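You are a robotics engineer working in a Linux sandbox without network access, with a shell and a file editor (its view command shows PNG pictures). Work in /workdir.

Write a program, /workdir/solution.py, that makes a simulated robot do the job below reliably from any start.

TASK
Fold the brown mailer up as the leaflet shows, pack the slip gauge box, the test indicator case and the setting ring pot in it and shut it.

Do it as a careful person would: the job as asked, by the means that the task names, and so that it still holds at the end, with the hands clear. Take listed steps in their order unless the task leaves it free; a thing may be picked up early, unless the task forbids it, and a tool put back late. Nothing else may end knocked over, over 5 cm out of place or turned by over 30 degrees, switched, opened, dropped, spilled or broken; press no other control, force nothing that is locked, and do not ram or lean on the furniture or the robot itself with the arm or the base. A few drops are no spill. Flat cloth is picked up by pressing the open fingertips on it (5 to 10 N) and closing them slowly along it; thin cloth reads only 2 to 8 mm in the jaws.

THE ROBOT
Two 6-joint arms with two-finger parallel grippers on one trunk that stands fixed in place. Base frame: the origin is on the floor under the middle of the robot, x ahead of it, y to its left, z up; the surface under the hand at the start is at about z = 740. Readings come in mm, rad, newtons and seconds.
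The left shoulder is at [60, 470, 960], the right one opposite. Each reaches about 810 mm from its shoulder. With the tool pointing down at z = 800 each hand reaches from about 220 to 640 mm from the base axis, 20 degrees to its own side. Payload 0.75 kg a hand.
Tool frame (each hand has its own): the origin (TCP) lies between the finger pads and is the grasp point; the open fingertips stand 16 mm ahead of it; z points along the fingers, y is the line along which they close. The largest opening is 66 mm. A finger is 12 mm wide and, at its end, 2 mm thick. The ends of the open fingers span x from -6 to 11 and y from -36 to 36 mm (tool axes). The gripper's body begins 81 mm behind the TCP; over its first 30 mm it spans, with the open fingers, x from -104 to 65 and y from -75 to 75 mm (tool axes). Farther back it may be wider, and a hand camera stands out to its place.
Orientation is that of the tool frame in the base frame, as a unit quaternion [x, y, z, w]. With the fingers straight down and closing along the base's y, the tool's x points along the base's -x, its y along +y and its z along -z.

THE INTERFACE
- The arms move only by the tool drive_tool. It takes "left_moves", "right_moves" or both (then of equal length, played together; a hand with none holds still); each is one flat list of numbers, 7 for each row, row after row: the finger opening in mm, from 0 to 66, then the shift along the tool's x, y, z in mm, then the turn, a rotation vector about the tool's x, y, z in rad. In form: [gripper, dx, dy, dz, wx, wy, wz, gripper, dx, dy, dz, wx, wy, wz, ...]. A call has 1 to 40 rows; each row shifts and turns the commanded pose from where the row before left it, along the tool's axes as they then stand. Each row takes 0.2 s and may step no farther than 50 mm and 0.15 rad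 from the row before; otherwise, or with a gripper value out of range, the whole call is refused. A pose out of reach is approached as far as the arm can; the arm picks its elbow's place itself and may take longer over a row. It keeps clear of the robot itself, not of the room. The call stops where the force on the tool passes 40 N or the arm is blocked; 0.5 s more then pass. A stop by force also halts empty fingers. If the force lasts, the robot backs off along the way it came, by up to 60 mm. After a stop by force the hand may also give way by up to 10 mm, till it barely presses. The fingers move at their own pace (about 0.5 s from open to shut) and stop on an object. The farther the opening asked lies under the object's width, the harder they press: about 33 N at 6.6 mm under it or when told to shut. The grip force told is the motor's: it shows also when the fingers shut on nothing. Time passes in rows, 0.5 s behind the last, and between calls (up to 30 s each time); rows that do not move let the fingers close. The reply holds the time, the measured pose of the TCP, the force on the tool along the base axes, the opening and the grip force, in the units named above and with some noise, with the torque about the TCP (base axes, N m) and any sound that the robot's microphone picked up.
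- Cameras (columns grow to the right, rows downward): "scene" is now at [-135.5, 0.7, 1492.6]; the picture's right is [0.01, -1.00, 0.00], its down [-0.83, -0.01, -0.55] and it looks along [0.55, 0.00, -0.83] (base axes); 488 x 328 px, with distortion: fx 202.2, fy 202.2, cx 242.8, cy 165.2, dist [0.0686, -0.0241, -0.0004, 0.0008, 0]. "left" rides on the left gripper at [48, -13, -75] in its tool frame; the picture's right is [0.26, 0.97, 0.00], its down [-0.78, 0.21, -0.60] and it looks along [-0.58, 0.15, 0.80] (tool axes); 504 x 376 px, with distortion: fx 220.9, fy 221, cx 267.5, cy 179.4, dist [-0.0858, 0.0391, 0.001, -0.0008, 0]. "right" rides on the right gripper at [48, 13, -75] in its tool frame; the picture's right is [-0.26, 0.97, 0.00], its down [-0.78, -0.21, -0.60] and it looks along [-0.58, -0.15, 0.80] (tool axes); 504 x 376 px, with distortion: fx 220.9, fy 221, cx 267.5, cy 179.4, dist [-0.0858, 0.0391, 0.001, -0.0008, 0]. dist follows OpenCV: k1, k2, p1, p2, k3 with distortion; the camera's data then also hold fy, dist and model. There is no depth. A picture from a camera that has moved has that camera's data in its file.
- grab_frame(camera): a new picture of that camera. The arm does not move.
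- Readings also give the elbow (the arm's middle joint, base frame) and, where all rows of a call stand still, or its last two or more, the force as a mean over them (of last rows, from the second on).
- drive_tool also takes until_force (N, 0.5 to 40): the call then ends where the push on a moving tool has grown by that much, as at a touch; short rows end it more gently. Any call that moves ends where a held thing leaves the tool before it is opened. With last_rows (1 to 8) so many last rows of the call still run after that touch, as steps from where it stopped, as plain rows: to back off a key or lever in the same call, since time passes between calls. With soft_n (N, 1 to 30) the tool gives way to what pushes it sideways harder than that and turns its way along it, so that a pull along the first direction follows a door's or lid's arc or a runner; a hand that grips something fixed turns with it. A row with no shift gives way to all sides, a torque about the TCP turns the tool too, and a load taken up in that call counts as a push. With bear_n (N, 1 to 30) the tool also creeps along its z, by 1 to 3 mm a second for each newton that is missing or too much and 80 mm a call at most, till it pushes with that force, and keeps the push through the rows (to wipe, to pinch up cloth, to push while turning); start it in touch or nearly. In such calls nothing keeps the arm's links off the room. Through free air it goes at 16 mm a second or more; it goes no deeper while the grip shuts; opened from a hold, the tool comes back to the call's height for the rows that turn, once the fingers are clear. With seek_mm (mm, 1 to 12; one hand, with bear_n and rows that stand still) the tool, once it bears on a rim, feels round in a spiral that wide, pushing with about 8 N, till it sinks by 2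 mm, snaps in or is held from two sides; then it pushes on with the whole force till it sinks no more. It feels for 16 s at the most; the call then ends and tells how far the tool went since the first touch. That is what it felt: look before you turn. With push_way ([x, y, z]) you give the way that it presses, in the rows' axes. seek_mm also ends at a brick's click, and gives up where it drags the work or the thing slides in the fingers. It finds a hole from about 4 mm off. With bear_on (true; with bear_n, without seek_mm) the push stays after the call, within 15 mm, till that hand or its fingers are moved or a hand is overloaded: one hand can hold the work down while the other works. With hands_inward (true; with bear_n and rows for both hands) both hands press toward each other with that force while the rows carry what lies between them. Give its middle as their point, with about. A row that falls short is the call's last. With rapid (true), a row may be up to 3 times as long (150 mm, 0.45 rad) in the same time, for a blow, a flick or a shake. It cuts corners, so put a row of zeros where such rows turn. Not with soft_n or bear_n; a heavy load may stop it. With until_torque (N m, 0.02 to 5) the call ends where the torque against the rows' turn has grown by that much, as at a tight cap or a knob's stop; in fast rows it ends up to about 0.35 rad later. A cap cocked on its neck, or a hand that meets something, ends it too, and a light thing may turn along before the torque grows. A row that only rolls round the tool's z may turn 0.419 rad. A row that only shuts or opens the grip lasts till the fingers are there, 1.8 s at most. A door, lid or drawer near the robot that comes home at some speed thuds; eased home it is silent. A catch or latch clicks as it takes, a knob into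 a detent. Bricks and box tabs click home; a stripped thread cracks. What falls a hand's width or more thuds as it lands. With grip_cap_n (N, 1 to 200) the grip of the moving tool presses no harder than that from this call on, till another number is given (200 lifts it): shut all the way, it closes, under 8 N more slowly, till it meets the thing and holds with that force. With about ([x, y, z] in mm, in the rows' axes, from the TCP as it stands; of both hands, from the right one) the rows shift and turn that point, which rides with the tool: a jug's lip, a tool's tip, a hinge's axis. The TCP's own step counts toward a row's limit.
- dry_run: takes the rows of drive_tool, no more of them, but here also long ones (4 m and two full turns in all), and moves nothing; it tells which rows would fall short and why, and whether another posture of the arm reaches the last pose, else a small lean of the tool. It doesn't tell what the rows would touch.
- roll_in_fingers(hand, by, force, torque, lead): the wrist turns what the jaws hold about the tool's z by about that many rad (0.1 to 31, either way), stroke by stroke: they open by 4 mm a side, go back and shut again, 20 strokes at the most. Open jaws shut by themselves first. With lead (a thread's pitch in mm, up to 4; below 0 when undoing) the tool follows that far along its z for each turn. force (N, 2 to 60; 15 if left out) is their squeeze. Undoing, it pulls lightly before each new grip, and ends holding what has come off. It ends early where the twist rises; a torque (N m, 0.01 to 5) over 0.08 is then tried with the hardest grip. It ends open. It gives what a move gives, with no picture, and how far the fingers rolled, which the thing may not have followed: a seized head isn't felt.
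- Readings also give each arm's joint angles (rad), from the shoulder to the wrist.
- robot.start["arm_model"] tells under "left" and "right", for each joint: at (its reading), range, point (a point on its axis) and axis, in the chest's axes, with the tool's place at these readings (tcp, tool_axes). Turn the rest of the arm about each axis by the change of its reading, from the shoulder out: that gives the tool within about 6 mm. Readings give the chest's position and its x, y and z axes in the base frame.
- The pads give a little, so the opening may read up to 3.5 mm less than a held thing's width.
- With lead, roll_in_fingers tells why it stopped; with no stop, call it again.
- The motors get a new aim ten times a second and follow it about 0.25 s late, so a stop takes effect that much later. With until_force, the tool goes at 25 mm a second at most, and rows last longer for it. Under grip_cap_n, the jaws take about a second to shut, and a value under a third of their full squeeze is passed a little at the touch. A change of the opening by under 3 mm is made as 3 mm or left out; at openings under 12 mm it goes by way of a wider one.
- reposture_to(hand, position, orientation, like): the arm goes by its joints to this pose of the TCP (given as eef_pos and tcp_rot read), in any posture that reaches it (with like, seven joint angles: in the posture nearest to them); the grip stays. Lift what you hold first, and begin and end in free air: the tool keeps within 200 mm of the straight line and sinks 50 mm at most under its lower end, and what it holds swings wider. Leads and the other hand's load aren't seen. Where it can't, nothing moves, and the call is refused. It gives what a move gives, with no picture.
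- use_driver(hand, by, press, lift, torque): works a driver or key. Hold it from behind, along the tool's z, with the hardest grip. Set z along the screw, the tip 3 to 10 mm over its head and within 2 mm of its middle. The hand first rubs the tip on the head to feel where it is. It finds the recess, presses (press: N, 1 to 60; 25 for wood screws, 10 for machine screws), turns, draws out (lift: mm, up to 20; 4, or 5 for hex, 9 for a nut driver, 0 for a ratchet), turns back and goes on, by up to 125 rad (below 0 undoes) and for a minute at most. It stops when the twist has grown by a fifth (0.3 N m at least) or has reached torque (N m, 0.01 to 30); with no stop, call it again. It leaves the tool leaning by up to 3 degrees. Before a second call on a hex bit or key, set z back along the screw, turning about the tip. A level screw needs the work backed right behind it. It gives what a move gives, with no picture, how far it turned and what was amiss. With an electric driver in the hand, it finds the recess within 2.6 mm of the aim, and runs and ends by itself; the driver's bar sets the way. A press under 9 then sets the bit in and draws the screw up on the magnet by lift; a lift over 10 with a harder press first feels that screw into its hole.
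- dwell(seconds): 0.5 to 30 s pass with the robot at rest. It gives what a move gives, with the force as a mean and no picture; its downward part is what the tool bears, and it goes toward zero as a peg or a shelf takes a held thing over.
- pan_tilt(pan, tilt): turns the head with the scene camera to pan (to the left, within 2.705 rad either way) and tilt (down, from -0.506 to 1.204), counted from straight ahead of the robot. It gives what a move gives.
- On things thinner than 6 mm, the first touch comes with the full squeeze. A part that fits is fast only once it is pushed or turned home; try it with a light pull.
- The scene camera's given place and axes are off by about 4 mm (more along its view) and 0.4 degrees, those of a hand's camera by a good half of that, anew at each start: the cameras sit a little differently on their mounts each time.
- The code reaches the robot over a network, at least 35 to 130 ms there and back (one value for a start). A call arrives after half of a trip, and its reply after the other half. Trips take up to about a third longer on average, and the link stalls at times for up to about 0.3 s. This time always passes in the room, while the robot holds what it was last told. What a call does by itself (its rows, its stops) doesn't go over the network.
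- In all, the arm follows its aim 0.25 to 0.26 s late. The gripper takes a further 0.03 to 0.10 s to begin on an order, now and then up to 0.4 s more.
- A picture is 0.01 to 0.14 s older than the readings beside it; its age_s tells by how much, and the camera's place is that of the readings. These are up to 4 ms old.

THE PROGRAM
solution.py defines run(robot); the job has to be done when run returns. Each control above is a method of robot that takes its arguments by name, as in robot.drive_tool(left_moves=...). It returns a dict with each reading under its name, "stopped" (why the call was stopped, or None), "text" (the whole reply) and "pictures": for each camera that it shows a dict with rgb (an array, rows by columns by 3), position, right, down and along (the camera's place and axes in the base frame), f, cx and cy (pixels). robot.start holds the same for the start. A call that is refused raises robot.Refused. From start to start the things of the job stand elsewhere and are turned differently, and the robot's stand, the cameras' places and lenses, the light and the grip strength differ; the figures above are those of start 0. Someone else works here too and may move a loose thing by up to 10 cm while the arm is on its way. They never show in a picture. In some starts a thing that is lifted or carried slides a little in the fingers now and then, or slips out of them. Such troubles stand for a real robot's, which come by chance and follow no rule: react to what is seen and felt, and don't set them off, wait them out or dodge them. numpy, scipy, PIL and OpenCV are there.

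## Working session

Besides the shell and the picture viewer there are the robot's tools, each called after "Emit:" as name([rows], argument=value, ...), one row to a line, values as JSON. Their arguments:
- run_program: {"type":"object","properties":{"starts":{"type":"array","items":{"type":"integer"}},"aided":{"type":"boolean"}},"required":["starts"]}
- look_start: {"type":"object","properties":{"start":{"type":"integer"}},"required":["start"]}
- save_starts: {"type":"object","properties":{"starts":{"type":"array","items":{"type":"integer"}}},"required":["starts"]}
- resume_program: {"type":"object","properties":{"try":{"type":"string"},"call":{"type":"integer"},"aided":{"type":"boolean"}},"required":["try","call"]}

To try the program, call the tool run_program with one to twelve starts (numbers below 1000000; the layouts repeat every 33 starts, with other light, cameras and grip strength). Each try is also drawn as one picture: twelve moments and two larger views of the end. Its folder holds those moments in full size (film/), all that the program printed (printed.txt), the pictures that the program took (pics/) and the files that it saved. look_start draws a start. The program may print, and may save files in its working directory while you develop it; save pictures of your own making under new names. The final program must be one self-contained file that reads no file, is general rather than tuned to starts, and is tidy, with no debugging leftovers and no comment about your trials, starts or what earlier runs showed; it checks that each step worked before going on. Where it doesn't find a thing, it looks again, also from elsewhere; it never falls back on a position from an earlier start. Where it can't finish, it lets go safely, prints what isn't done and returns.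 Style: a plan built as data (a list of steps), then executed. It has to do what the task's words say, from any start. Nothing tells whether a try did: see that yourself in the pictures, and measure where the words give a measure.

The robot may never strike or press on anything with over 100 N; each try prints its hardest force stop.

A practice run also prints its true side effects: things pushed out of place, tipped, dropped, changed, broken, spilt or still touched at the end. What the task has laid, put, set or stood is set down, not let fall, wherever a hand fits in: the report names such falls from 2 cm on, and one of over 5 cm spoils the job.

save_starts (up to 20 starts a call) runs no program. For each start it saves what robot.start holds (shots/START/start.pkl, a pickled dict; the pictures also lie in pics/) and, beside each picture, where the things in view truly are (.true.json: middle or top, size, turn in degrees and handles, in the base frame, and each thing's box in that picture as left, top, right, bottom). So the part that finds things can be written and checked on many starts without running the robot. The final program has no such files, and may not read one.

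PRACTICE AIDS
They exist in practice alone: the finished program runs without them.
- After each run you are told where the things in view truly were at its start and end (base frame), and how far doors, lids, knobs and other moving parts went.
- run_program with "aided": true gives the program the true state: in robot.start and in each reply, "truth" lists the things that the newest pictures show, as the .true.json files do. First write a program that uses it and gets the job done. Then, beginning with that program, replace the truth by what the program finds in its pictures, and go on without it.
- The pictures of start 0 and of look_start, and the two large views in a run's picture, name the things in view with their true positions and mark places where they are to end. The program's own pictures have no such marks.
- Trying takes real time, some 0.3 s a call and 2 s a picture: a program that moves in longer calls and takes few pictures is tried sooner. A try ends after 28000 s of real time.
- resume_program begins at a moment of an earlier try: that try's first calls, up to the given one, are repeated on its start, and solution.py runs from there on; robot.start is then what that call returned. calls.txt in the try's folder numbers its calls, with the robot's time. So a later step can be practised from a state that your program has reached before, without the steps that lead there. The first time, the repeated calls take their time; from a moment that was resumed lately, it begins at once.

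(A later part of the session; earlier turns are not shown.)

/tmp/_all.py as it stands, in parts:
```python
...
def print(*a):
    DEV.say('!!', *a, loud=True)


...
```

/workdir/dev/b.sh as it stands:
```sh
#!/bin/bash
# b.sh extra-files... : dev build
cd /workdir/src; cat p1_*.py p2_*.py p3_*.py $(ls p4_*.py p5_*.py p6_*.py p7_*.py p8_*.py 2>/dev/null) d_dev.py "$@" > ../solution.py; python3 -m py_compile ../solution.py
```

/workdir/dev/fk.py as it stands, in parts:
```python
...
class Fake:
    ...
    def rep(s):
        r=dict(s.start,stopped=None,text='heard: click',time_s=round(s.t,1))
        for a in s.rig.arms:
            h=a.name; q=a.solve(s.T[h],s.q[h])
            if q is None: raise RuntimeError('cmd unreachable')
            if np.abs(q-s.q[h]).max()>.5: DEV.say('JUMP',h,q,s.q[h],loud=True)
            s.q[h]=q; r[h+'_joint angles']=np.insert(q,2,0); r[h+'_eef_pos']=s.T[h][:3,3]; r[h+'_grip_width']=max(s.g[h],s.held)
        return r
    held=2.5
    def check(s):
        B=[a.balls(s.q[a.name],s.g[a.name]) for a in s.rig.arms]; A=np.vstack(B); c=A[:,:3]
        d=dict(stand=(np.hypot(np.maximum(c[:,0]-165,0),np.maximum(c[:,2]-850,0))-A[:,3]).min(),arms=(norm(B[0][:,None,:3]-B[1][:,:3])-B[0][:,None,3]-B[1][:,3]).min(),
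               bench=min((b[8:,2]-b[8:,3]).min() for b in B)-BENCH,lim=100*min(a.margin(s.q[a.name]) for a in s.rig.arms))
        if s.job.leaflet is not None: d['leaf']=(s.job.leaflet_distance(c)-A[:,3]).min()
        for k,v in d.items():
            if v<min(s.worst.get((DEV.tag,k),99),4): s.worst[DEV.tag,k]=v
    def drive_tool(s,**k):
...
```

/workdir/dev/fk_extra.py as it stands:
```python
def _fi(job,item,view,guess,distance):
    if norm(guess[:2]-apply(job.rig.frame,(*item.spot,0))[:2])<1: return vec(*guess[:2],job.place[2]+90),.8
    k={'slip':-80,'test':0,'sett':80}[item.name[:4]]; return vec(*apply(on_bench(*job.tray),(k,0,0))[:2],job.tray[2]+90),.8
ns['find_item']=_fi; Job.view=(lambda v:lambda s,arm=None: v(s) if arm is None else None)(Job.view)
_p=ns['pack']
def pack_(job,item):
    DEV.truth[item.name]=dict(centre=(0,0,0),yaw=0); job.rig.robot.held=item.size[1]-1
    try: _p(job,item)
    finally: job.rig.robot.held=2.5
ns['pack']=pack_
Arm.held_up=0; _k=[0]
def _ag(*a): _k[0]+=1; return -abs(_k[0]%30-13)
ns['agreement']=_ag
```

Emit:
resume_program(try="090_start144", call=101)

```text
start 144: the program ran to its end; ended at 209 s after 28 calls; force stops 0; side effects: parcel tray was pushed out of place; picture: runs/097_start144/film.png
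truly, at the start (base frame, mm): brown mailer middle [368.0, -233.0, 741.0], turned -105.0 degrees; slip gauge box middle [490.0, 138.0, 754.0], turned -82.0 degrees; brown mailer inside top [372.0, -234.0, 743.0], turned -105.0 degrees; test indicator case middle [410.0, 133.0, 754.0], turned -91.0 degrees; setting ring pot middle [332.0, 128.0, 754.0], turned -86.0 degrees; outgoing tray middle [410.0, 133.0, 747.0], turned -86.0 degrees; brown mailer front wall middle [288.0, -212.0, 741.0], turned to 0.0 degrees (shut 90.0, open 0.0); brown mailer back wall middle [448.0, -255.0, 741.0], turned to -0.0 degrees (shut 90.0, open 0.0); brown mailer left outer wall middle [401.0, -113.0, 741.0], turned to -0.0 degrees (shut 90.0, open 0.0); brown mailer left front ear middle [321.0, -97.0, 741.0], turned to -0.0 degrees (shut 90.0, open 0.0); brown mailer left wall top middle [409.0, -84.0, 741.0], turned to 0.0 degrees (shut 90.0, open 0.0); brown mailer left back ear middle [478.0, -139.0, 741.0], turned to 0.0 degrees (shut 90.0, open 0.0); brown mailer left inner wall middle [416.0, -56.0, 741.0], turned to 0.0 degrees (shut 90.0, open 0.0); brown mailer right outer wall middle [335.0, -354.0, 741.0], turned to -0.0 degrees (shut 90.0, open 0.0); brown mailer right front ear middle [258.0, -327.0, 741.0], turned to -0.0 degrees (shut 90.0, open 0.0); brown mailer right back ear middle [415.0, -370.0, 741.0], turned to 0.0 degrees (shut 90.0, open 0.0)
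truly, at the end (base frame, mm): brown mailer middle [408.0, -109.0, 741.0], turned -142.0 degrees; slip gauge box middle [396.0, 359.0, 754.0], turned -87.0 degrees; brown mailer inside top [410.0, -112.0, 743.0], turned -142.0 degrees; test indicator case middle [316.0, 360.0, 754.0], turned -96.0 degrees; setting ring pot middle [238.0, 362.0, 754.0], turned -91.0 degrees; brown mailer front wall middle [357.0, -43.0, 742.0], turned to 0.0 degrees (shut 90.0, open 0.0); brown mailer right back ear middle [364.0, -247.0, 742.0], turned to 0.0 degrees (shut 90.0, open 0.0); brown mailer right inner wall middle [263.0, -222.0, 742.0], turned to 0.0 degrees (shut 90.0, open 0.0); brown mailer left front ear middle [451.0, 29.0, 742.0], turned to -0.0 degrees (shut 90.0, open 0.0); brown mailer right wall top middle [286.0, -204.0, 742.0], turned to -0.0 degrees (shut 90.0, open 0.0); brown mailer right front ear middle [263.0, -118.0, 742.0], turned to 0.1 degrees (shut 90.0, open 0.0); brown mailer right lid wing middle [426.0, -305.0, 742.0], turned to 0.0 degrees (shut 90.0, open 0.0); brown mailer right outer wall middle [309.0, -186.0, 742.0], turned to 0.0 degrees (shut 90.0, open 0.0); brown mailer left outer wall middle [506.0, -32.0, 742.0], turned to 0.0 degrees (shut 90.0, open 0.0); brown mailer back wall middle [459.0, -174.0, 742.0], turned to 0.0 degrees (shut 90.0, open 0.0); brown mailer left wall top middle [530.0, -13.0, 742.0], turned to -0.0 degrees (shut 90.0, open 0.0)
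truly, parts that move: brown mailer front wall turns from 90 (shut) to 0 (open) degrees: 0 at the start, 0 to 0 on the way, 0 at the end; brown mailer back wall turns from 90 (shut) to 0 (open) degrees: -0 at the start, -0 to -0 on the way, 0 at the end; brown mailer left outer wall turns from 90 (shut) to 0 (open) degrees: -0 at the start, -0 to -0 on the way, 0 at the end; brown mailer left front ear turns from 90 (shut) to 0 (open) degrees: -0 at the start, -0 to -0 on the way, -0 at the end; brown mailer left wall top turns from 90 (shut) to 0 (open) degrees: 0 at the start, 0 to 0 on the way, -0 at the end; brown mailer left back ear turns from 90 (shut) to 0 (open) degrees: 0 at the start, 0 to 0 on the way, 0 at the end; brown mailer left inner wall turns from 90 (shut) to 0 (open) degrees: 0 at the start, 0 to 0 on the way, 0 at the end; brown mailer right outer wall turns from 90 (shut) to 0 (open) degrees: -0 at the start, -0 to -0 on the way, 0 at the end
112 look [ 360.6 -182.  -120.4] err [-0.9  0.8 -0.3] [96. 90. 86.]  | err 
115 glance [ 0.8 -0.3  0. ] [97.] 227 true [0. 0. 0.]
117 DRAG rows 22 goal [ 285.9 -262.7  741.8]
118 0 194.3 ([457.9, 24.0, 759.6], [-3.3, 2.7, 1.1]) ([281.9, -277.9, 760.5], [-1.8, -4.4, 7.8]) [0.524, 0.065, -0.677] stopped in row 20 (right hand): the force on the tool changed by as much as was asked; the commanded pose now lies on the row's line, as far
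120 !! stopped in row 20 (right hand): the force on the tool changed by as much as was asked
124 planned [ 360.6 -182.  -120.4]
132 look [ 401.2 -111.3 -141.9] err [ 40.6  70.7 -21.5] [97. 91. 85.]  | err 
132 is [ 401.2 -111.3 -141.9]
132 real 47 s, cpu 2 s, pics 9
```

```bash
cd /workdir && python3 - <<'E'
import pickle
L=pickle.load(open('runs/097_start144/log.pkl','rb'))
for l in L['log']:
    if 117<=l[0]<=131 and 'left_eef_pos' in l[3]: print(l[0],l[1],l[3]['left_eef_pos'],l[3]['right_eef_pos'],l[3]['right_wrist_force'],l[3]['stopped'])
E
dev/b.sh; python3 dev/final.py; sed -i 's/    held=2.5/    held=2.5  # noqa/' dev/fk.py; timeout 550 python3 dev/fk.py 0 3 6 12 21 31 | cut -c1-220
```

```text
117 drive_tool [353.9, -49.3, 759.8] [435.9, -393.0, 758.7] [0.0, 1.1, 11.7] None
118 drive_tool [457.9, 24.0, 759.6] [281.9, -277.9, 760.5] [-1.8, -4.4, 7.8] stopped in row 20 (right hand): the force on the tool changed by as much as was asked; the commanded pose now lies on the row's line, as far along as the tool got
121 drive_tool [457.4, 22.8, 759.8] [281.9, -278.0, 760.5] [-1.3, -1.2, 5.5] None
122 drive_tool [453.5, 53.7, 812.9] [282.3, -277.9, 760.8] [1.0, 0.3, 0.4] None
123 drive_tool [453.8, 54.6, 813.0] [282.4, -278.2, 760.8] [0.8, 2.4, 2.7] None
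124 drive_tool [453.7, 54.6, 813.3] [270.1, -288.7, 822.5] [2.2, 2.1, -2.1] None
125 drive_tool [453.4, 54.7, 813.3] [306.3, -314.2, 970.6] [0.5, 0.2, -1.4] None
126 reposture_to [453.3, 54.7, 813.5] [308.2, -312.9, 974.8] [-1.6, -1.0, -0.5] None
127 drive_tool [359.6, -54.6, 965.0] [308.5, -312.5, 975.5] [-1.3, -0.5, -1.7] None
128 reposture_to [360.5, -53.3, 967.5] [308.6, -312.4, 975.7] [-1.3, 0.2, -1.8] None
129 dwell [360.5, -53.3, 968.1] [308.8, -312.4, 975.9] [-0.9, 0.5, -0.8] None
2085 lines; DEV 0 widths [125, 20, 4, 0]
0 t 499 leaf [ 770. -230.   -4.] tray [439.7 136.   91. ] [394. 360. 180.] drags 3 {'back wall up:bench': -4}
     239 !! Stopped (roll the right wall and lock it). Not done: roll the right wall and lock it; roll the left wall and lock it; bring the box to the middle; draw the tray out from under the stand; pack the slip gauge b
3 t 497 leaf [ 685. -185.  -10.] tray [449.   12.3 176. ] [322. 324. 180.] drags 3 {'back wall up:bench': -5}
     239 !! Stopped (roll the right wall and lock it). Not done: roll the right wall and lock it; roll the left wall and lock it; bring the box to the middle; draw the tray out from under the stand; pack the slip gauge b
6 t 495 leaf [ 645. -140.  -16.] tray [362.7  21.7 176. ] [280. 324. 180.] drags 3 {'back wall up:bench': -3}
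     239 !! Stopped (roll the right wall and lock it). Not done: roll the right wall and lock it; roll the left wall and lock it; bring the box to the middle; draw the tray out from under the stand; pack the slip gauge b
12 t 502 leaf [ 675. -135.  -10.] tray [411.7 140.7   3. ] [322. 360.   0.] drags 3 {'back wall up:bench': -4}
     240 !! Stopped (roll the right wall and lock it). Not done: roll the right wall and lock it; roll the left wall and lock it; bring the box to the middle; draw the tray out from under the stand; pack the slip gauge b
21 t 506 leaf [ 670. -205.   10.] tray [477.  59.   0.] [334. 366.   0.] drags 3 {'back wall up:bench': -2}
     240 !! Stopped (roll the right wall and lock it). Not done: roll the right wall and lock it; roll the left wall and lock it; bring the box to the middle; draw the tray out from under the stand; pack the slip gauge b
31 t 497 leaf [ 760. -145.    6.] tray [528.3  59.    5. ] [388. 360.   0.] drags 3 {'back wall up:bench': -5}
     240 !! Stopped (roll the right wall and lock it). Not done: roll the right wall and lock it; roll the left wall and lock it; bring the box to the middle; draw the tray out from under the stand; pack the slip gauge b
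```

```bash
cd /workdir && python3 dev/final.py /workdir/solution.py && md5sum solution.py /tmp/final_090.py && wc solution.py && diff /tmp/final_090.py solution.py
```

```text
2085 lines; DEV 0 widths [125, 20, 4, 0]
c74625d7cc7ce464b7bcad2ee36af8a0  solution.py
be6fca4d550ffcfceffba0d71cf02832  /tmp/final_090.py
 2085 12450 99083 solution.py
438,439c438,439
<     def move(self, paths, step=34.0, turn=0.11, settle=0, carrying=False):
<         """Moves one or both arms along lists of poses or Ways."""
---
>     def move(self, paths, step=34.0, turn=0.11, settle=0, carrying=False, **limits):
>         """Moves one or both arms along lists of poses or Ways; limits are drive_tool's own."""
460c460
<             reply = self.call('drive_tool', **moves)
---
>             reply = self.call('drive_tool', **moves, **limits)
1254c1254
<     creeps = [0.2 * (b - a) @ on_bench(*place)[:3, :3] for a, b, place in zip(spots, spots[1:], places)]
---
>     creeps = [0.28 * (b - a) @ on_bench(*place)[:3, :3] for a, b, place in zip(spots, spots[1:], places)]
1300a1301
>     # A fingertip that creeps off the card jams on the bench, so the drag ends where the push grows.
1303c1304
<                   for arm, poses in paths.items()}, step=12)
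---
>                   for arm, poses in paths.items()}, step=12, until_force=22)
1455,1456c1456,1460
<     shares = np.linspace(0, 1, 2 + int(norm(job.place - site) / 12))
<     arm.move(*(job.local(between(start, goal, share)) @ shifted(front_grip(arm, angle), UP) for share in shares))
---
>     # The shift leads the turn, which keeps the long side walls away from what lies to the left.
>     lead = (goal - start)[:3, 3] * soft(abs(wrap(site[2] - job.place[2])), 15, 40)
>     places = (shifted(between(start, goal, share), lead * min(share, 1 - share))
>               for share in np.linspace(0, 1, 2 + int(norm(job.place - site) / 12)))
>     arm.move(*(job.local(place) @ shifted(front_grip(arm, angle), UP) for place in places))
```

Emit:
run_program(starts=[145,146,147,148,149,150,151,152,153,154,171,177])

```text
start 145: the program ran to its end; ended at 1013 s after 586 calls; force stops 0; side effects: none; picture: runs/098_start145/film.png
truly, at the start (base frame, mm): brown mailer middle [417.0, -262.0, 741.0], turned -79.0 degrees; slip gauge box middle [415.0, 21.0, 754.0], turned -153.0 degrees; brown mailer inside top [421.0, -261.0, 743.0], turned -79.0 degrees; test indicator case middle [384.0, 94.0, 754.0], turned -162.0 degrees; setting ring pot middle [354.0, 166.0, 754.0], turned -157.0 degrees; outgoing tray middle [384.0, 94.0, 747.0], turned -157.0 degrees; brown mailer left inner wall middle [381.0, -81.0, 741.0], turned to 0.0 degrees (shut 90.0, open 0.0); brown mailer right outer wall middle [442.0, -384.0, 741.0], turned to -0.0 degrees (shut 90.0, open 0.0); brown mailer left wall top middle [387.0, -110.0, 741.0], turned to 0.0 degrees (shut 90.0, open 0.0); brown mailer right front ear middle [361.0, -395.0, 741.0], turned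 to -0.0 degrees (shut 90.0, open 0.0); brown mailer right wall top middle [448.0, -414.0, 741.0], turned to 0.0 degrees (shut 90.0, open 0.0); brown mailer front wall middle [336.0, -278.0, 741.0], turned to 0.0 degrees (shut 90.0, open 0.0); brown mailer right inner wall middle [453.0, -442.0, 741.0], turned to 0.0 degrees (shut 90.0, open 0.0); brown mailer right back ear middle [521.0, -363.0, 741.0], turned to 0.0 degrees (shut 90.0, open 0.0); brown mailer left outer wall middle [393.0, -139.0, 741.0], turned to -0.0 degrees (shut 90.0, open 0.0); brown mailer back wall middle [499.0, -245.0, 741.0], turned to -0.0 degrees (shut 90.0, open 0.0)
truly, at the end (base frame, mm): brown mailer left wall top middle [389.0, -95.0, 795.0], turned to 80.2 degrees (shut 90.0, open 0.0); brown mailer right wall top middle [388.0, -285.0, 795.0], turned to 79.7 degrees (shut 90.0, open 0.0); brown mailer left lid wing middle [389.0, -102.0, 773.0], turned to 88.8 degrees (shut 90.0, open 0.0); brown mailer left outer wall middle [389.0, -91.0, 768.0], turned to 89.6 degrees (shut 90.0, open 0.0); brown mailer left inner wall middle [389.0, -98.0, 770.0], turned to 98.9 degrees (shut 90.0, open 0.0); brown mailer right lid wing middle [388.0, -277.0, 773.0], turned to 88.8 degrees (shut 90.0, open 0.0); brown mailer right inner wall middle [388.0, -281.0, 770.0], turned to 99.4 degrees (shut 90.0, open 0.0); brown mailer right outer wall middle [388.0, -288.0, 768.0], turned to 89.6 degrees (shut 90.0, open 0.0); brown mailer lid middle [389.0, -190.0, 792.0], turned to 91.1 degrees (shut 90.0, open 0.0); brown mailer front wall middle [332.0, -190.0, 768.0], turned to 89.2 degrees (shut 90.0, open 0.0); brown mailer tuck flap middle [335.0, -190.0, 767.0], turned to 88.4 degrees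 (shut 90.0, open 0.0); brown mailer back wall middle [444.0, -190.0, 768.0], turned to 91.3 degrees (shut 90.0, open 0.0); outgoing tray middle [387.0, 106.0, 747.0], turned -158.0 degrees; red banana plug middle [552.0, 145.0, 746.0], turned -90.0 degrees; red banana plug middle [552.0, 185.0, 746.0], turned -90.0 degrees; yellow banana plug middle [552.0, 230.0, 746.0], turned -90.0 degrees
truly, parts that move: brown mailer left inner wall turns from 90 (shut) to 0 (open) degrees: 0 at the start, 0 to 109.6 on the way, 98.9 at the end; brown mailer right outer wall turns from 90 (shut) to 0 (open) degrees: -0 at the start, -0.1 to 90.5 on the way, 89.6 at the end; brown mailer left wall top turns from 90 (shut) to 0 (open) degrees: 0 at the start, -0.2 to 99.2 on the way, 80.2 at the end; brown mailer right front ear turns from 90 (shut) to 0 (open) degrees: -0 at the start, -0 to 157.5 on the way, 89.5 at the end; brown mailer right wall top turns from 90 (shut) to 0 (open) degrees: 0 at the start, 0 to 98 on the way, 79.7 at the end; brown mailer front wall turns from 90 (shut) to 0 (open) degrees: 0 at the start, 0 to 90.9 on the way, 89.2 at the end; brown mailer right inner wall turns from 90 (shut) to 0 (open) degrees: 0 at the start, 0 to 110 on the way, 99.4 at the end; brown mailer right back ear turns from 90 (shut) to 0 (open) degrees: 0 at the start, -43 to 145.4 on the way, 89.5 at the end
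The mailer is folded, packed and shut.

start 146: the program ran to its end; ended at 983 s after 567 calls; force stops 0; side effects: none; picture: runs/098_start146/film.png
truly, at the start (base frame, mm): brown mailer middle [339.0, -64.0, 741.0], turned -86.0 degrees; slip gauge box middle [423.0, 226.0, 754.0], turned 83.0 degrees; brown mailer inside top [343.0, -64.0, 743.0], turned -86.0 degrees; test indicator case middle [502.0, 211.0, 754.0], turned 74.0 degrees; setting ring pot middle [579.0, 197.0, 754.0], turned 79.0 degrees; outgoing tray middle [502.0, 211.0, 747.0], turned 79.0 degrees; brown mailer left inner wall middle [327.0, 120.0, 741.0], turned to 0.0 degrees (shut 90.0, open 0.0); brown mailer left wall top middle [328.0, 91.0, 741.0], turned to 0.0 degrees (shut 90.0, open 0.0); brown mailer left back ear middle [412.0, 61.0, 741.0], turned to 0.0 degrees (shut 90.0, open 0.0); brown mailer left outer wall middle [330.0, 61.0, 741.0], turned to -0.0 degrees (shut 90.0, open 0.0); red banana plug middle [502.0, 345.0, 746.0], turned -90.0 degrees; brown mailer left lid wing middle [497.0, 53.0, 741.0], turned to 0.0 degrees (shut 90.0, open 0.0); red banana plug middle [502.0, 385.0, 746.0], turned -90.0 degrees; brown mailer left front ear middle [249.0, 50.0, 741.0], turned to -0.0 degrees (shut 90.0, open 0.0); yellow banana plug middle [502.0, 430.0, 746.0], turned -90.0 degrees; brown mailer front wall middle [256.0, -69.0, 741.0], turned to 0.0 degrees (shut 90.0, open 0.0)
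truly, at the end (base frame, mm): brown mailer left wall top middle [393.0, 83.0, 795.0], turned to 80.7 degrees (shut 90.0, open 0.0); brown mailer right wall top middle [378.0, -107.0, 795.0], turned to 80.1 degrees (shut 90.0, open 0.0); brown mailer left lid wing middle [392.0, 76.0, 773.0], turned to 88.8 degrees (shut 90.0, open 0.0); brown mailer left inner wall middle [392.0, 80.0, 770.0], turned to 98.4 degrees (shut 90.0, open 0.0); brown mailer left outer wall middle [393.0, 87.0, 768.0], turned to 89.5 degrees (shut 90.0, open 0.0); brown mailer right lid wing middle [379.0, -99.0, 773.0], turned to 88.8 degrees (shut 90.0, open 0.0); brown mailer right outer wall middle [378.0, -110.0, 768.0], turned to 89.6 degrees (shut 90.0, open 0.0); brown mailer right inner wall middle [378.0, -103.0, 770.0], turned to 99.0 degrees (shut 90.0, open 0.0); brown mailer lid middle [386.0, -12.0, 792.0], turned to 91.5 degrees (shut 90.0, open 0.0); brown mailer front wall middle [329.0, -7.0, 768.0], turned to 89.4 degrees (shut 90.0, open 0.0); brown mailer tuck flap middle [332.0, -7.0, 767.0], turned to 88.0 degrees (shut 90.0, open 0.0); brown mailer back wall middle [441.0, -16.0, 768.0], turned to 90.9 degrees (shut 90.0, open 0.0); outgoing tray middle [501.0, 214.0, 747.0], turned 79.0 degrees; red banana plug middle [502.0, 345.0, 746.0], turned -90.0 degrees; red banana plug middle [502.0, 385.0, 746.0], turned -90.0 degrees; black banana plug middle [502.0, -425.0, 746.0], turned -90.0 degrees
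truly, parts that move: brown mailer left inner wall turns from 90 (shut) to 0 (open) degrees: 0 at the start, 0 to 109.4 on the way, 98.4 at the end; brown mailer left wall top turns from 90 (shut) to 0 (open) degrees: 0 at the start, -0.3 to 98.7 on the way, 80.7 at the end; brown mailer left back ear turns from 90 (shut) to 0 (open) degrees: 0 at the start, -75.8 to 149.6 on the way, 89.5 at the end; brown mailer left outer wall turns from 90 (shut) to 0 (open) degrees: -0 at the start, -0 to 90.5 on the way, 89.5 at the end; brown mailer left lid wing turns from 90 (shut) to 0 (open) degrees: 0 at the start, -0.4 to 118.5 on the way, 88.8 at the end; brown mailer left front ear turns from 90 (shut) to 0 (open) degrees: -0 at the start, -0 to 157.6 on the way, 89.5 at the end; brown mailer front wall turns from 90 (shut) to 0 (open) degrees: 0 at the start, 0 to 90.9 on the way, 89.4 at the end; brown mailer back wall turns from 90 (shut) to 0 (open) degrees: -0 at the start, -0 to 161.5 on the way, 90.9 at the end
The mailer is folded, packed and shut.

start 147: the program ran to its end; ended at 1030 s after 592 calls; force stops 0; side effects: none; picture: runs/098_start147/film.png
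truly, at the start (base frame, mm): brown mailer middle [479.0, -287.0, 741.0], turned -108.0 degrees; slip gauge box middle [408.0, 169.0, 754.0], turned 24.0 degrees; brown mailer inside top [483.0, -289.0, 743.0], turned -108.0 degrees; test indicator case middle [436.0, 94.0, 754.0], turned 15.0 degrees; setting ring pot middle [463.0, 21.0, 754.0], turned 20.0 degrees; brown mailer right outer wall middle [441.0, -406.0, 741.0], turned to -0.0 degrees (shut 90.0, open 0.0); brown mailer right front ear middle [365.0, -376.0, 741.0], turned to -0.0 degrees (shut 90.0, open 0.0); brown mailer right wall top middle [432.0, -435.0, 741.0], turned to 0.0 degrees (shut 90.0, open 0.0); brown mailer front wall middle [400.0, -262.0, 741.0], turned to 0.0 degrees (shut 90.0, open 0.0); brown mailer right inner wall middle [423.0, -463.0, 741.0], turned to 0.0 degrees (shut 90.0, open 0.0); brown mailer right back ear middle [521.0, -426.0, 741.0], turned to 0.0 degrees (shut 90.0, open 0.0); brown mailer back wall middle [558.0, -313.0, 741.0], turned to -0.0 degrees (shut 90.0, open 0.0); outgoing tray middle [436.0, 94.0, 747.0], turned 20.0 degrees; brown mailer right lid wing middle [605.0, -439.0, 741.0], turned to 0.0 degrees (shut 90.0, open 0.0); brown mailer left front ear middle [438.0, -148.0, 741.0], turned to -0.0 degrees (shut 90.0, open 0.0); brown mailer left outer wall middle [517.0, -168.0, 741.0], turned to -0.0 degrees (shut 90.0, open 0.0)
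truly, at the end (base frame, mm): brown mailer left wall top middle [383.0, -89.0, 795.0], turned to 80.3 degrees (shut 90.0, open 0.0); brown mailer right wall top middle [387.0, -280.0, 795.0], turned to 81.0 degrees (shut 90.0, open 0.0); brown mailer left lid wing middle [384.0, -97.0, 773.0], turned to 88.8 degrees (shut 90.0, open 0.0); brown mailer left outer wall middle [383.0, -86.0, 768.0], turned to 89.6 degrees (shut 90.0, open 0.0); brown mailer left inner wall middle [383.0, -93.0, 770.0], turned to 98.9 degrees (shut 90.0, open 0.0); brown mailer right lid wing middle [387.0, -272.0, 773.0], turned to 88.8 degrees (shut 90.0, open 0.0); brown mailer right inner wall middle [387.0, -276.0, 770.0], turned to 98.1 degrees (shut 90.0, open 0.0); brown mailer right outer wall middle [387.0, -283.0, 768.0], turned to 89.5 degrees (shut 90.0, open 0.0); brown mailer lid middle [386.0, -184.0, 792.0], turned to 91.5 degrees (shut 90.0, open 0.0); brown mailer front wall middle [328.0, -185.0, 768.0], turned to 89.4 degrees (shut 90.0, open 0.0); brown mailer tuck flap middle [331.0, -185.0, 767.0], turned to 88.0 degrees (shut 90.0, open 0.0); brown mailer back wall middle [441.0, -183.0, 768.0], turned to 90.9 degrees (shut 90.0, open 0.0); outgoing tray middle [431.0, 114.0, 747.0], turned 22.0 degrees; red banana plug middle [602.0, 145.0, 746.0], turned -90.0 degrees; red banana plug middle [602.0, 185.0, 746.0], turned -90.0 degrees; yellow banana plug middle [602.0, 230.0, 746.0], turned -90.0 degrees
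truly, parts that move: brown mailer right outer wall turns from 90 (shut) to 0 (open) degrees: -0 at the start, -0 to 90.5 on the way, 89.5 at the end; brown mailer right front ear turns from 90 (shut) to 0 (open) degrees: -0 at the start, -0 to 153.7 on the way, 89.5 at the end; brown mailer right wall top turns from 90 (shut) to 0 (open) degrees: 0 at the start, 0 to 98.9 on the way, 81 at the end; brown mailer front wall turns from 90 (shut) to 0 (open) degrees: 0 at the start, 0 to 91.1 on the way, 89.4 at the end; brown mailer right inner wall turns from 90 (shut) to 0 (open) degrees: 0 at the start, 0 to 109.7 on the way, 98.1 at the end; brown mailer right back ear turns from 90 (shut) to 0 (open) degrees: 0 at the start, -43.4 to 156.9 on the way, 89.5 at the end; brown mailer back wall turns from 90 (shut) to 0 (open) degrees: -0 at the start, -0 to 161.8 on the way, 90.9 at the end; brown mailer right lid wing turns from 90 (shut) to 0 (open) degrees: 0 at the start, -1.1 to 112.8 on the way, 88.8 at the end
The mailer is folded, packed and shut.

start 148: the program ran to its end; ended at 988 s after 576 calls; force stops 0; side effects: none; picture: runs/098_start148/film.png
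truly, at the start (base frame, mm): brown mailer middle [321.0, -134.0, 741.0], turned -90.0 degrees; slip gauge box middle [490.0, 184.0, 754.0], turned -77.0 degrees; brown mailer inside top [325.0, -134.0, 743.0], turned -90.0 degrees; test indicator case middle [411.0, 172.0, 754.0], turned -86.0 degrees; setting ring pot middle [334.0, 160.0, 754.0], turned -81.0 degrees; outgoing tray middle [411.0, 172.0, 747.0], turned -81.0 degrees; brown mailer back wall middle [404.0, -134.0, 741.0], turned to -0.0 degrees (shut 90.0, open 0.0); brown mailer front wall middle [238.0, -135.0, 741.0], turned to 0.0 degrees (shut 90.0, open 0.0); brown mailer left inner wall middle [319.0, 50.0, 741.0], turned to 0.0 degrees (shut 90.0, open 0.0); brown mailer left outer wall middle [320.0, -9.0, 741.0], turned to -0.0 degrees (shut 90.0, open 0.0); brown mailer right outer wall middle [322.0, -259.0, 741.0], turned to -0.0 degrees (shut 90.0, open 0.0); red banana plug middle [502.0, 295.0, 746.0], turned -90.0 degrees; brown mailer left back ear middle [401.0, -14.0, 741.0], turned to 0.0 degrees (shut 90.0, open 0.0); brown mailer right back ear middle [403.0, -253.0, 741.0], turned to 0.0 degrees (shut 90.0, open 0.0); brown mailer left wall top middle [319.0, 20.0, 741.0], turned to 0.0 degrees (shut 90.0, open 0.0); brown mailer left front ear middle [238.0, -15.0, 741.0], turned to -0.0 degrees (shut 90.0, open 0.0)
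truly, at the end (base frame, mm): brown mailer left wall top middle [389.0, 39.0, 795.0], turned to 79.7 degrees (shut 90.0, open 0.0); brown mailer right wall top middle [391.0, -152.0, 795.0], turned to 79.5 degrees (shut 90.0, open 0.0); brown mailer left lid wing middle [389.0, 31.0, 773.0], turned to 88.8 degrees (shut 90.0, open 0.0); brown mailer left outer wall middle [389.0, 42.0, 768.0], turned to 89.6 degrees (shut 90.0, open 0.0); brown mailer left inner wall middle [389.0, 35.0, 770.0], turned to 99.4 degrees (shut 90.0, open 0.0); brown mailer right lid wing middle [391.0, -144.0, 773.0], turned to 88.8 degrees (shut 90.0, open 0.0); brown mailer right inner wall middle [391.0, -148.0, 770.0], turned to 99.6 degrees (shut 90.0, open 0.0); brown mailer right outer wall middle [391.0, -155.0, 768.0], turned to 89.6 degrees (shut 90.0, open 0.0); brown mailer lid middle [391.0, -56.0, 792.0], turned to 91.5 degrees (shut 90.0, open 0.0); brown mailer front wall middle [333.0, -57.0, 768.0], turned to 89.4 degrees (shut 90.0, open 0.0); brown mailer tuck flap middle [337.0, -57.0, 767.0], turned to 88.0 degrees (shut 90.0, open 0.0); outgoing tray middle [414.0, 178.0, 747.0], turned -83.0 degrees; brown mailer back wall middle [446.0, -56.0, 768.0], turned to 90.9 degrees (shut 90.0, open 0.0); red banana plug middle [502.0, 295.0, 746.0], turned -90.0 degrees; red banana plug middle [502.0, 335.0, 746.0], turned -90.0 degrees; yellow banana plug middle [502.0, 380.0, 746.0], turned -90.0 degrees
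truly, parts that move: brown mailer back wall turns from 90 (shut) to 0 (open) degrees: -0 at the start, -0 to 161.6 on the way, 90.9 at the end; brown mailer front wall turns from 90 (shut) to 0 (open) degrees: 0 at the start, 0 to 91.2 on the way, 89.4 at the end; brown mailer left inner wall turns from 90 (shut) to 0 (open) degrees: 0 at the start, 0 to 110.8 on the way, 99.4 at the end; brown mailer left outer wall turns from 90 (shut) to 0 (open) degrees: -0 at the start, -0.1 to 90.5 on the way, 89.6 at the end; brown mailer right outer wall turns from 90 (shut) to 0 (open) degrees: -0 at the start, -0 to 90.5 on the way, 89.6 at the end; brown mailer left back ear turns from 90 (shut) to 0 (open) degrees: 0 at the start, -76.3 to 149 on the way, 89.5 at the end; brown mailer right back ear turns from 90 (shut) to 0 (open) degrees: 0 at the start, -76.3 to 151.1 on the way, 89.5 at the end; brown mailer left wall top turns from 90 (shut) to 0 (open) degrees: 0 at the start, -0.3 to 98.2 on the way, 79.7 at the end
The mailer is folded, packed and shut.

start 149: the program ran to its end; ended at 1056 s after 588 calls; force stops 0; side effects: none; picture: runs/098_start149/film.png
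truly, at the start (base frame, mm): brown mailer middle [426.0, -152.0, 741.0], turned -106.0 degrees; slip gauge box middle [486.0, 132.0, 754.0], turned -87.0 degrees; brown mailer inside top [429.0, -153.0, 743.0], turned -106.0 degrees; test indicator case middle [406.0, 133.0, 754.0], turned -96.0 degrees; setting ring pot middle [328.0, 134.0, 754.0], turned -91.0 degrees; brown mailer right front ear middle [314.0, -244.0, 741.0], turned to -0.0 degrees (shut 90.0, open 0.0); brown mailer right outer wall middle [391.0, -272.0, 741.0], turned to -0.0 degrees (shut 90.0, open 0.0); brown mailer front wall middle [346.0, -129.0, 741.0], turned to 0.0 degrees (shut 90.0, open 0.0); outgoing tray middle [405.0, 133.0, 747.0], turned -91.0 degrees; brown mailer right wall top middle [382.0, -301.0, 741.0], turned to 0.0 degrees (shut 90.0, open 0.0); brown mailer right inner wall middle [374.0, -329.0, 741.0], turned to 0.0 degrees (shut 90.0, open 0.0); brown mailer right back ear middle [471.0, -290.0, 741.0], turned to 0.0 degrees (shut 90.0, open 0.0); brown mailer back wall middle [505.0, -175.0, 741.0], turned to -0.0 degrees (shut 90.0, open 0.0); brown mailer left front ear middle [380.0, -15.0, 741.0], turned to -0.0 degrees (shut 90.0, open 0.0); brown mailer left inner wall middle [477.0, 25.0, 741.0], turned to 0.0 degrees (shut 90.0, open 0.0); brown mailer left outer wall middle [460.0, -32.0, 741.0], turned to -0.0 degrees (shut 90.0, open 0.0)
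truly, at the end (base frame, mm): brown mailer left wall top middle [393.0, 13.0, 795.0], turned to 80.7 degrees (shut 90.0, open 0.0); brown mailer right wall top middle [395.0, -178.0, 795.0], turned to 79.7 degrees (shut 90.0, open 0.0); brown mailer left lid wing middle [393.0, 5.0, 773.0], turned to 88.8 degrees (shut 90.0, open 0.0); brown mailer left outer wall middle [393.0, 16.0, 768.0], turned to 89.5 degrees (shut 90.0, open 0.0); brown mailer left inner wall middle [393.0, 9.0, 770.0], turned to 98.5 degrees (shut 90.0, open 0.0); brown mailer right lid wing middle [395.0, -170.0, 773.0], turned to 88.8 degrees (shut 90.0, open 0.0); brown mailer right inner wall middle [395.0, -174.0, 770.0], turned to 99.4 degrees (shut 90.0, open 0.0); brown mailer right outer wall middle [395.0, -181.0, 768.0], turned to 89.6 degrees (shut 90.0, open 0.0); brown mailer lid middle [395.0, -83.0, 792.0], turned to 91.5 degrees (shut 90.0, open 0.0); outgoing tray middle [410.0, 136.0, 747.0], turned -92.0 degrees; brown mailer front wall middle [337.0, -83.0, 768.0], turned to 89.4 degrees (shut 90.0, open 0.0); brown mailer tuck flap middle [340.0, -83.0, 767.0], turned to 88.0 degrees (shut 90.0, open 0.0); brown mailer back wall middle [450.0, -82.0, 768.0], turned to 90.9 degrees (shut 90.0, open 0.0); red banana plug middle [552.0, 245.0, 746.0], turned -90.0 degrees; red banana plug middle [552.0, 285.0, 746.0], turned -90.0 degrees; yellow banana plug middle [552.0, 330.0, 746.0], turned -90.0 degrees
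truly, parts that move: brown mailer right front ear turns from 90 (shut) to 0 (open) degrees: -0 at the start, -0 to 152.2 on the way, 89.5 at the end; brown mailer right outer wall turns from 90 (shut) to 0 (open) degrees: -0 at the start, -0 to 90.5 on the way, 89.6 at the end; brown mailer front wall turns from 90 (shut) to 0 (open) degrees: 0 at the start, 0 to 91.4 on the way, 89.4 at the end; brown mailer right wall top turns from 90 (shut) to 0 (open) degrees: 0 at the start, 0 to 97.9 on the way, 79.7 at the end; brown mailer right inner wall turns from 90 (shut) to 0 (open) degrees: 0 at the start, 0 to 110.3 on the way, 99.4 at the end; brown mailer right back ear turns from 90 (shut) to 0 (open) degrees: 0 at the start, -72.9 to 152.9 on the way, 89.5 at the end; brown mailer back wall turns from 90 (shut) to 0 (open) degrees: -0 at the start, -0 to 160.6 on the way, 90.9 at the end; brown mailer left front ear turns from 90 (shut) to 0 (open) degrees: -0 at the start, -0 to 155.5 on the way, 89.5 at the end
The mailer is folded, packed and shut.

start 150: the program ran to its end; ended at 1030 s after 598 calls; force stops 0; side effects: none; picture: runs/098_start150/film.png
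truly, at the start (base frame, mm): brown mailer middle [430.0, -258.0, 741.0], turned -90.0 degrees; slip gauge box middle [525.0, 93.0, 754.0], turned -84.0 degrees; brown mailer inside top [434.0, -258.0, 743.0], turned -90.0 degrees; test indicator case middle [445.0, 90.0, 754.0], turned -93.0 degrees; setting ring pot middle [367.0, 86.0, 754.0], turned -88.0 degrees; outgoing tray middle [445.0, 90.0, 747.0], turned -88.0 degrees; brown mailer front wall middle [348.0, -258.0, 741.0], turned to 0.0 degrees (shut 90.0, open 0.0); brown mailer left front ear middle [349.0, -138.0, 741.0], turned to -0.0 degrees (shut 90.0, open 0.0); brown mailer left outer wall middle [430.0, -133.0, 741.0], turned to -0.0 degrees (shut 90.0, open 0.0); brown mailer left wall top middle [430.0, -103.0, 741.0], turned to 0.0 degrees (shut 90.0, open 0.0); brown mailer left inner wall middle [430.0, -73.0, 741.0], turned to 0.0 degrees (shut 90.0, open 0.0); brown mailer back wall middle [514.0, -257.0, 741.0], turned to -0.0 degrees (shut 90.0, open 0.0); brown mailer right front ear middle [349.0, -377.0, 741.0], turned to -0.0 degrees (shut 90.0, open 0.0); brown mailer left back ear middle [512.0, -138.0, 741.0], turned to 0.0 degrees (shut 90.0, open 0.0); brown mailer right outer wall middle [430.0, -383.0, 741.0], turned to -0.0 degrees (shut 90.0, open 0.0); red banana plug middle [552.0, 195.0, 746.0], turned -90.0 degrees
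truly, at the end (base frame, mm): brown mailer left wall top middle [367.0, -30.0, 795.0], turned to 80.6 degrees (shut 90.0, open 0.0); brown mailer right wall top middle [373.0, -221.0, 795.0], turned to 80.1 degrees (shut 90.0, open 0.0); brown mailer left lid wing middle [367.0, -38.0, 773.0], turned to 88.8 degrees (shut 90.0, open 0.0); brown mailer left outer wall middle [367.0, -27.0, 768.0], turned to 89.5 degrees (shut 90.0, open 0.0); brown mailer left inner wall middle [367.0, -34.0, 770.0], turned to 98.6 degrees (shut 90.0, open 0.0); brown mailer right lid wing middle [373.0, -213.0, 773.0], turned to 88.8 degrees (shut 90.0, open 0.0); brown mailer right inner wall middle [373.0, -217.0, 770.0], turned to 99.0 degrees (shut 90.0, open 0.0); brown mailer right outer wall middle [373.0, -224.0, 768.0], turned to 89.6 degrees (shut 90.0, open 0.0); brown mailer lid middle [370.0, -125.0, 792.0], turned to 91.0 degrees (shut 90.0, open 0.0); brown mailer front wall middle [313.0, -127.0, 768.0], turned to 89.2 degrees (shut 90.0, open 0.0); brown mailer tuck flap middle [316.0, -127.0, 767.0], turned to 88.6 degrees (shut 90.0, open 0.0); outgoing tray middle [441.0, 93.0, 747.0], turned -91.0 degrees; brown mailer back wall middle [426.0, -124.0, 768.0], turned to 91.3 degrees (shut 90.0, open 0.0); red banana plug middle [552.0, 195.0, 746.0], turned -90.0 degrees; red banana plug middle [552.0, 235.0, 746.0], turned -90.0 degrees; yellow banana plug middle [552.0, 280.0, 746.0], turned -90.0 degrees
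truly, parts that move: brown mailer front wall turns from 90 (shut) to 0 (open) degrees: 0 at the start, 0 to 91 on the way, 89.2 at the end; brown mailer left front ear turns from 90 (shut) to 0 (open) degrees: -0 at the start, -0 to 158.7 on the way, 89.5 at the end; brown mailer left outer wall turns from 90 (shut) to 0 (open) degrees: -0 at the start, -0 to 90.5 on the way, 89.5 at the end; brown mailer left wall top turns from 90 (shut) to 0 (open) degrees: 0 at the start, -0.3 to 99 on the way, 80.6 at the end; brown mailer left inner wall turns from 90 (shut) to 0 (open) degrees: 0 at the start, 0 to 107.5 on the way, 98.6 at the end; brown mailer back wall turns from 90 (shut) to 0 (open) degrees: -0 at the start, -0 to 161.4 on the way, 91.3 at the end; brown mailer right front ear turns from 90 (shut) to 0 (open) degrees: -0 at the start, -0 to 150.3 on the way, 89.5 at the end; brown mailer left back ear turns from 90 (shut) to 0 (open) degrees: 0 at the start, -75.7 to 152.2 on the way, 89.5 at the end
The mailer is folded, packed and shut.

start 151: the program ran to its end; ended at 1037 s after 588 calls; force stops 0; side effects: none; picture: runs/098_start151/film.png
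truly, at the start (base frame, mm): brown mailer middle [340.0, -209.0, 741.0], turned -82.0 degrees; slip gauge box middle [582.0, 121.0, 754.0], turned -96.0 degrees; brown mailer inside top [344.0, -208.0, 743.0], turned -82.0 degrees; test indicator case middle [503.0, 135.0, 754.0], turned -105.0 degrees; setting ring pot middle [426.0, 149.0, 754.0], turned -100.0 degrees; brown mailer back wall middle [423.0, -198.0, 741.0], turned to -0.0 degrees (shut 90.0, open 0.0); brown mailer right back ear middle [437.0, -316.0, 741.0], turned to 0.0 degrees (shut 90.0, open 0.0); brown mailer lid middle [503.0, -187.0, 741.0], turned to -0.0 degrees (shut 90.0, open 0.0); brown mailer right outer wall middle [357.0, -333.0, 741.0], turned to -0.0 degrees (shut 90.0, open 0.0); brown mailer right lid wing middle [519.0, -292.0, 741.0], turned to 0.0 degrees (shut 90.0, open 0.0); brown mailer right wall top middle [361.0, -362.0, 741.0], turned to 0.0 degrees (shut 90.0, open 0.0); brown mailer left back ear middle [405.0, -79.0, 741.0], turned to 0.0 degrees (shut 90.0, open 0.0); brown mailer front wall middle [258.0, -220.0, 741.0], turned to 0.0 degrees (shut 90.0, open 0.0); brown mailer left outer wall middle [324.0, -85.0, 741.0], turned to -0.0 degrees (shut 90.0, open 0.0); brown mailer right inner wall middle [365.0, -391.0, 741.0], turned to 0.0 degrees (shut 90.0, open 0.0); brown mailer left lid wing middle [490.0, -81.0, 741.0], turned to 0.0 degrees (shut 90.0, open 0.0)
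truly, at the end (base frame, mm): brown mailer left wall top middle [391.0, -3.0, 795.0], turned to 80.0 degrees (shut 90.0, open 0.0); brown mailer right wall top middle [392.0, -193.0, 795.0], turned to 80.0 degrees (shut 90.0, open 0.0); brown mailer left lid wing middle [391.0, -10.0, 773.0], turned to 88.8 degrees (shut 90.0, open 0.0); brown mailer left outer wall middle [391.0, 1.0, 768.0], turned to 89.6 degrees (shut 90.0, open 0.0); brown mailer left inner wall middle [391.0, -6.0, 770.0], turned to 99.1 degrees (shut 90.0, open 0.0); brown mailer right lid wing middle [392.0, -185.0, 773.0], turned to 88.8 degrees (shut 90.0, open 0.0); brown mailer right inner wall middle [392.0, -189.0, 770.0], turned to 99.1 degrees (shut 90.0, open 0.0); brown mailer right outer wall middle [392.0, -196.0, 768.0], turned to 89.6 degrees (shut 90.0, open 0.0); brown mailer lid middle [392.0, -98.0, 792.0], turned to 91.5 degrees (shut 90.0, open 0.0); brown mailer front wall middle [335.0, -98.0, 768.0], turned to 89.4 degrees (shut 90.0, open 0.0); brown mailer tuck flap middle [338.0, -98.0, 767.0], turned to 88.0 degrees (shut 90.0, open 0.0); brown mailer back wall middle [448.0, -97.0, 768.0], turned to 90.9 degrees (shut 90.0, open 0.0); outgoing tray middle [504.0, 139.0, 747.0], turned -101.0 degrees; red banana plug middle [552.0, 295.0, 746.0], turned -90.0 degrees; black banana plug middle [552.0, -475.0, 746.0], turned -90.0 degrees; red banana plug middle [552.0, 335.0, 746.0], turned -90.0 degrees
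truly, parts that move: brown mailer back wall turns from 90 (shut) to 0 (open) degrees: -0 at the start, -0 to 161 on the way, 90.9 at the end; brown mailer right back ear turns from 90 (shut) to 0 (open) degrees: 0 at the start, -74.4 to 151.2 on the way, 89.5 at the end; brown mailer lid turns from 90 (shut) to 0 (open) degrees: -0 at the start, -0 to 91.5 on the way, 91.5 at the end; brown mailer right outer wall turns from 90 (shut) to 0 (open) degrees: -0 at the start, -0 to 90.5 on the way, 89.6 at the end; brown mailer right lid wing turns from 90 (shut) to 0 (open) degrees: 0 at the start, -0.8 to 114.5 on the way, 88.8 at the end; brown mailer right wall top turns from 90 (shut) to 0 (open) degrees: 0 at the start, 0 to 99.1 on the way, 80 at the end; brown mailer left back ear turns from 90 (shut) to 0 (open) degrees: 0 at the start, -74.4 to 149.6 on the way, 89.5 at the end; brown mailer front wall turns from 90 (shut) to 0 (open) degrees: 0 at the start, 0 to 90.8 on the way, 89.4 at the end
The mailer is folded, packed and shut.

start 152: the program ran to its end; ended at 1015 s after 576 calls; force stops 0; side effects: none; picture: runs/098_start152/film.png
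truly, at the start (base frame, mm): brown mailer middle [463.0, -188.0, 741.0], turned -122.0 degrees; slip gauge box middle [469.0, 209.0, 754.0], turned -27.0 degrees; brown mailer inside top [466.0, -190.0, 743.0], turned -122.0 degrees; test indicator case middle [427.0, 140.0, 754.0], turned -36.0 degrees; setting ring pot middle [387.0, 74.0, 754.0], turned -31.0 degrees; brown mailer right front ear middle [331.0, -247.0, 741.0], turned to -0.0 degrees (shut 90.0, open 0.0); brown mailer front wall middle [392.0, -144.0, 741.0], turned to 0.0 degrees (shut 90.0, open 0.0); brown mailer right outer wall middle [397.0, -294.0, 741.0], turned to -0.0 degrees (shut 90.0, open 0.0); brown mailer right wall top middle [382.0, -319.0, 741.0], turned to 0.0 degrees (shut 90.0, open 0.0); brown mailer right inner wall middle [366.0, -344.0, 741.0], turned to 0.0 degrees (shut 90.0, open 0.0); brown mailer right back ear middle [470.0, -332.0, 741.0], turned to 0.0 degrees (shut 90.0, open 0.0); brown mailer back wall middle [534.0, -231.0, 741.0], turned to -0.0 degrees (shut 90.0, open 0.0); brown mailer left front ear middle [456.0, -43.0, 741.0], turned to -0.0 degrees (shut 90.0, open 0.0); brown mailer left outer wall middle [528.0, -81.0, 741.0], turned to -0.0 degrees (shut 90.0, open 0.0); outgoing tray middle [427.0, 140.0, 747.0], turned -31.0 degrees; brown mailer left wall top middle [544.0, -56.0, 741.0], turned to 0.0 degrees (shut 90.0, open 0.0)
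truly, at the end (base frame, mm): brown mailer left wall top middle [382.0, -45.0, 795.0], turned to 79.8 degrees (shut 90.0, open 0.0); brown mailer right wall top middle [383.0, -236.0, 795.0], turned to 80.4 degrees (shut 90.0, open 0.0); brown mailer right lid wing middle [383.0, -228.0, 773.0], turned to 88.8 degrees (shut 90.0, open 0.0); brown mailer left lid wing middle [382.0, -53.0, 773.0], turned to 88.8 degrees (shut 90.0, open 0.0); brown mailer left outer wall middle [382.0, -42.0, 768.0], turned to 89.6 degrees (shut 90.0, open 0.0); brown mailer left inner wall middle [382.0, -49.0, 770.0], turned to 99.3 degrees (shut 90.0, open 0.0); brown mailer right inner wall middle [383.0, -232.0, 770.0], turned to 98.7 degrees (shut 90.0, open 0.0); brown mailer right outer wall middle [383.0, -239.0, 768.0], turned to 89.5 degrees (shut 90.0, open 0.0); brown mailer lid middle [383.0, -141.0, 792.0], turned to 91.4 degrees (shut 90.0, open 0.0); brown mailer front wall middle [326.0, -141.0, 768.0], turned to 89.4 degrees (shut 90.0, open 0.0); brown mailer tuck flap middle [329.0, -141.0, 767.0], turned to 88.0 degrees (shut 90.0, open 0.0); brown mailer back wall middle [438.0, -141.0, 768.0], turned to 90.9 degrees (shut 90.0, open 0.0); outgoing tray middle [427.0, 147.0, 747.0], turned -31.0 degrees; red banana plug middle [602.0, 195.0, 746.0], turned -90.0 degrees; red banana plug middle [602.0, 235.0, 746.0], turned -90.0 degrees; yellow banana plug middle [602.0, 280.0, 746.0], turned -90.0 degrees
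truly, parts that move: brown mailer right front ear turns from 90 (shut) to 0 (open) degrees: -0 at the start, -0 to 151.9 on the way, 89.5 at the end; brown mailer front wall turns from 90 (shut) to 0 (open) degrees: 0 at the start, 0 to 91.7 on the way, 89.4 at the end; brown mailer right outer wall turns from 90 (shut) to 0 (open) degrees: -0 at the start, -0 to 90.5 on the way, 89.5 at the end; brown mailer right wall top turns from 90 (shut) to 0 (open) degrees: 0 at the start, 0 to 99.1 on the way, 80.4 at the end; brown mailer right inner wall turns from 90 (shut) to 0 (open) degrees: 0 at the start, 0 to 109.5 on the way, 98.7 at the end; brown mailer right back ear turns from 90 (shut) to 0 (open) degrees: 0 at the start, -42.6 to 153.7 on the way, 89.5 at the end; brown mailer back wall turns from 90 (shut) to 0 (open) degrees: -0 at the start, -0 to 161.4 on the way, 90.9 at the end; brown mailer left front ear turns from 90 (shut) to 0 (open) degrees: -0 at the start, -0 to 156.2 on the way, 89.5 at the end
The mailer is folded, packed and shut.

start 153: the program ran to its end; ended at 1050 s after 594 calls; force stops 0; side effects: none; picture: runs/098_start153/film.png
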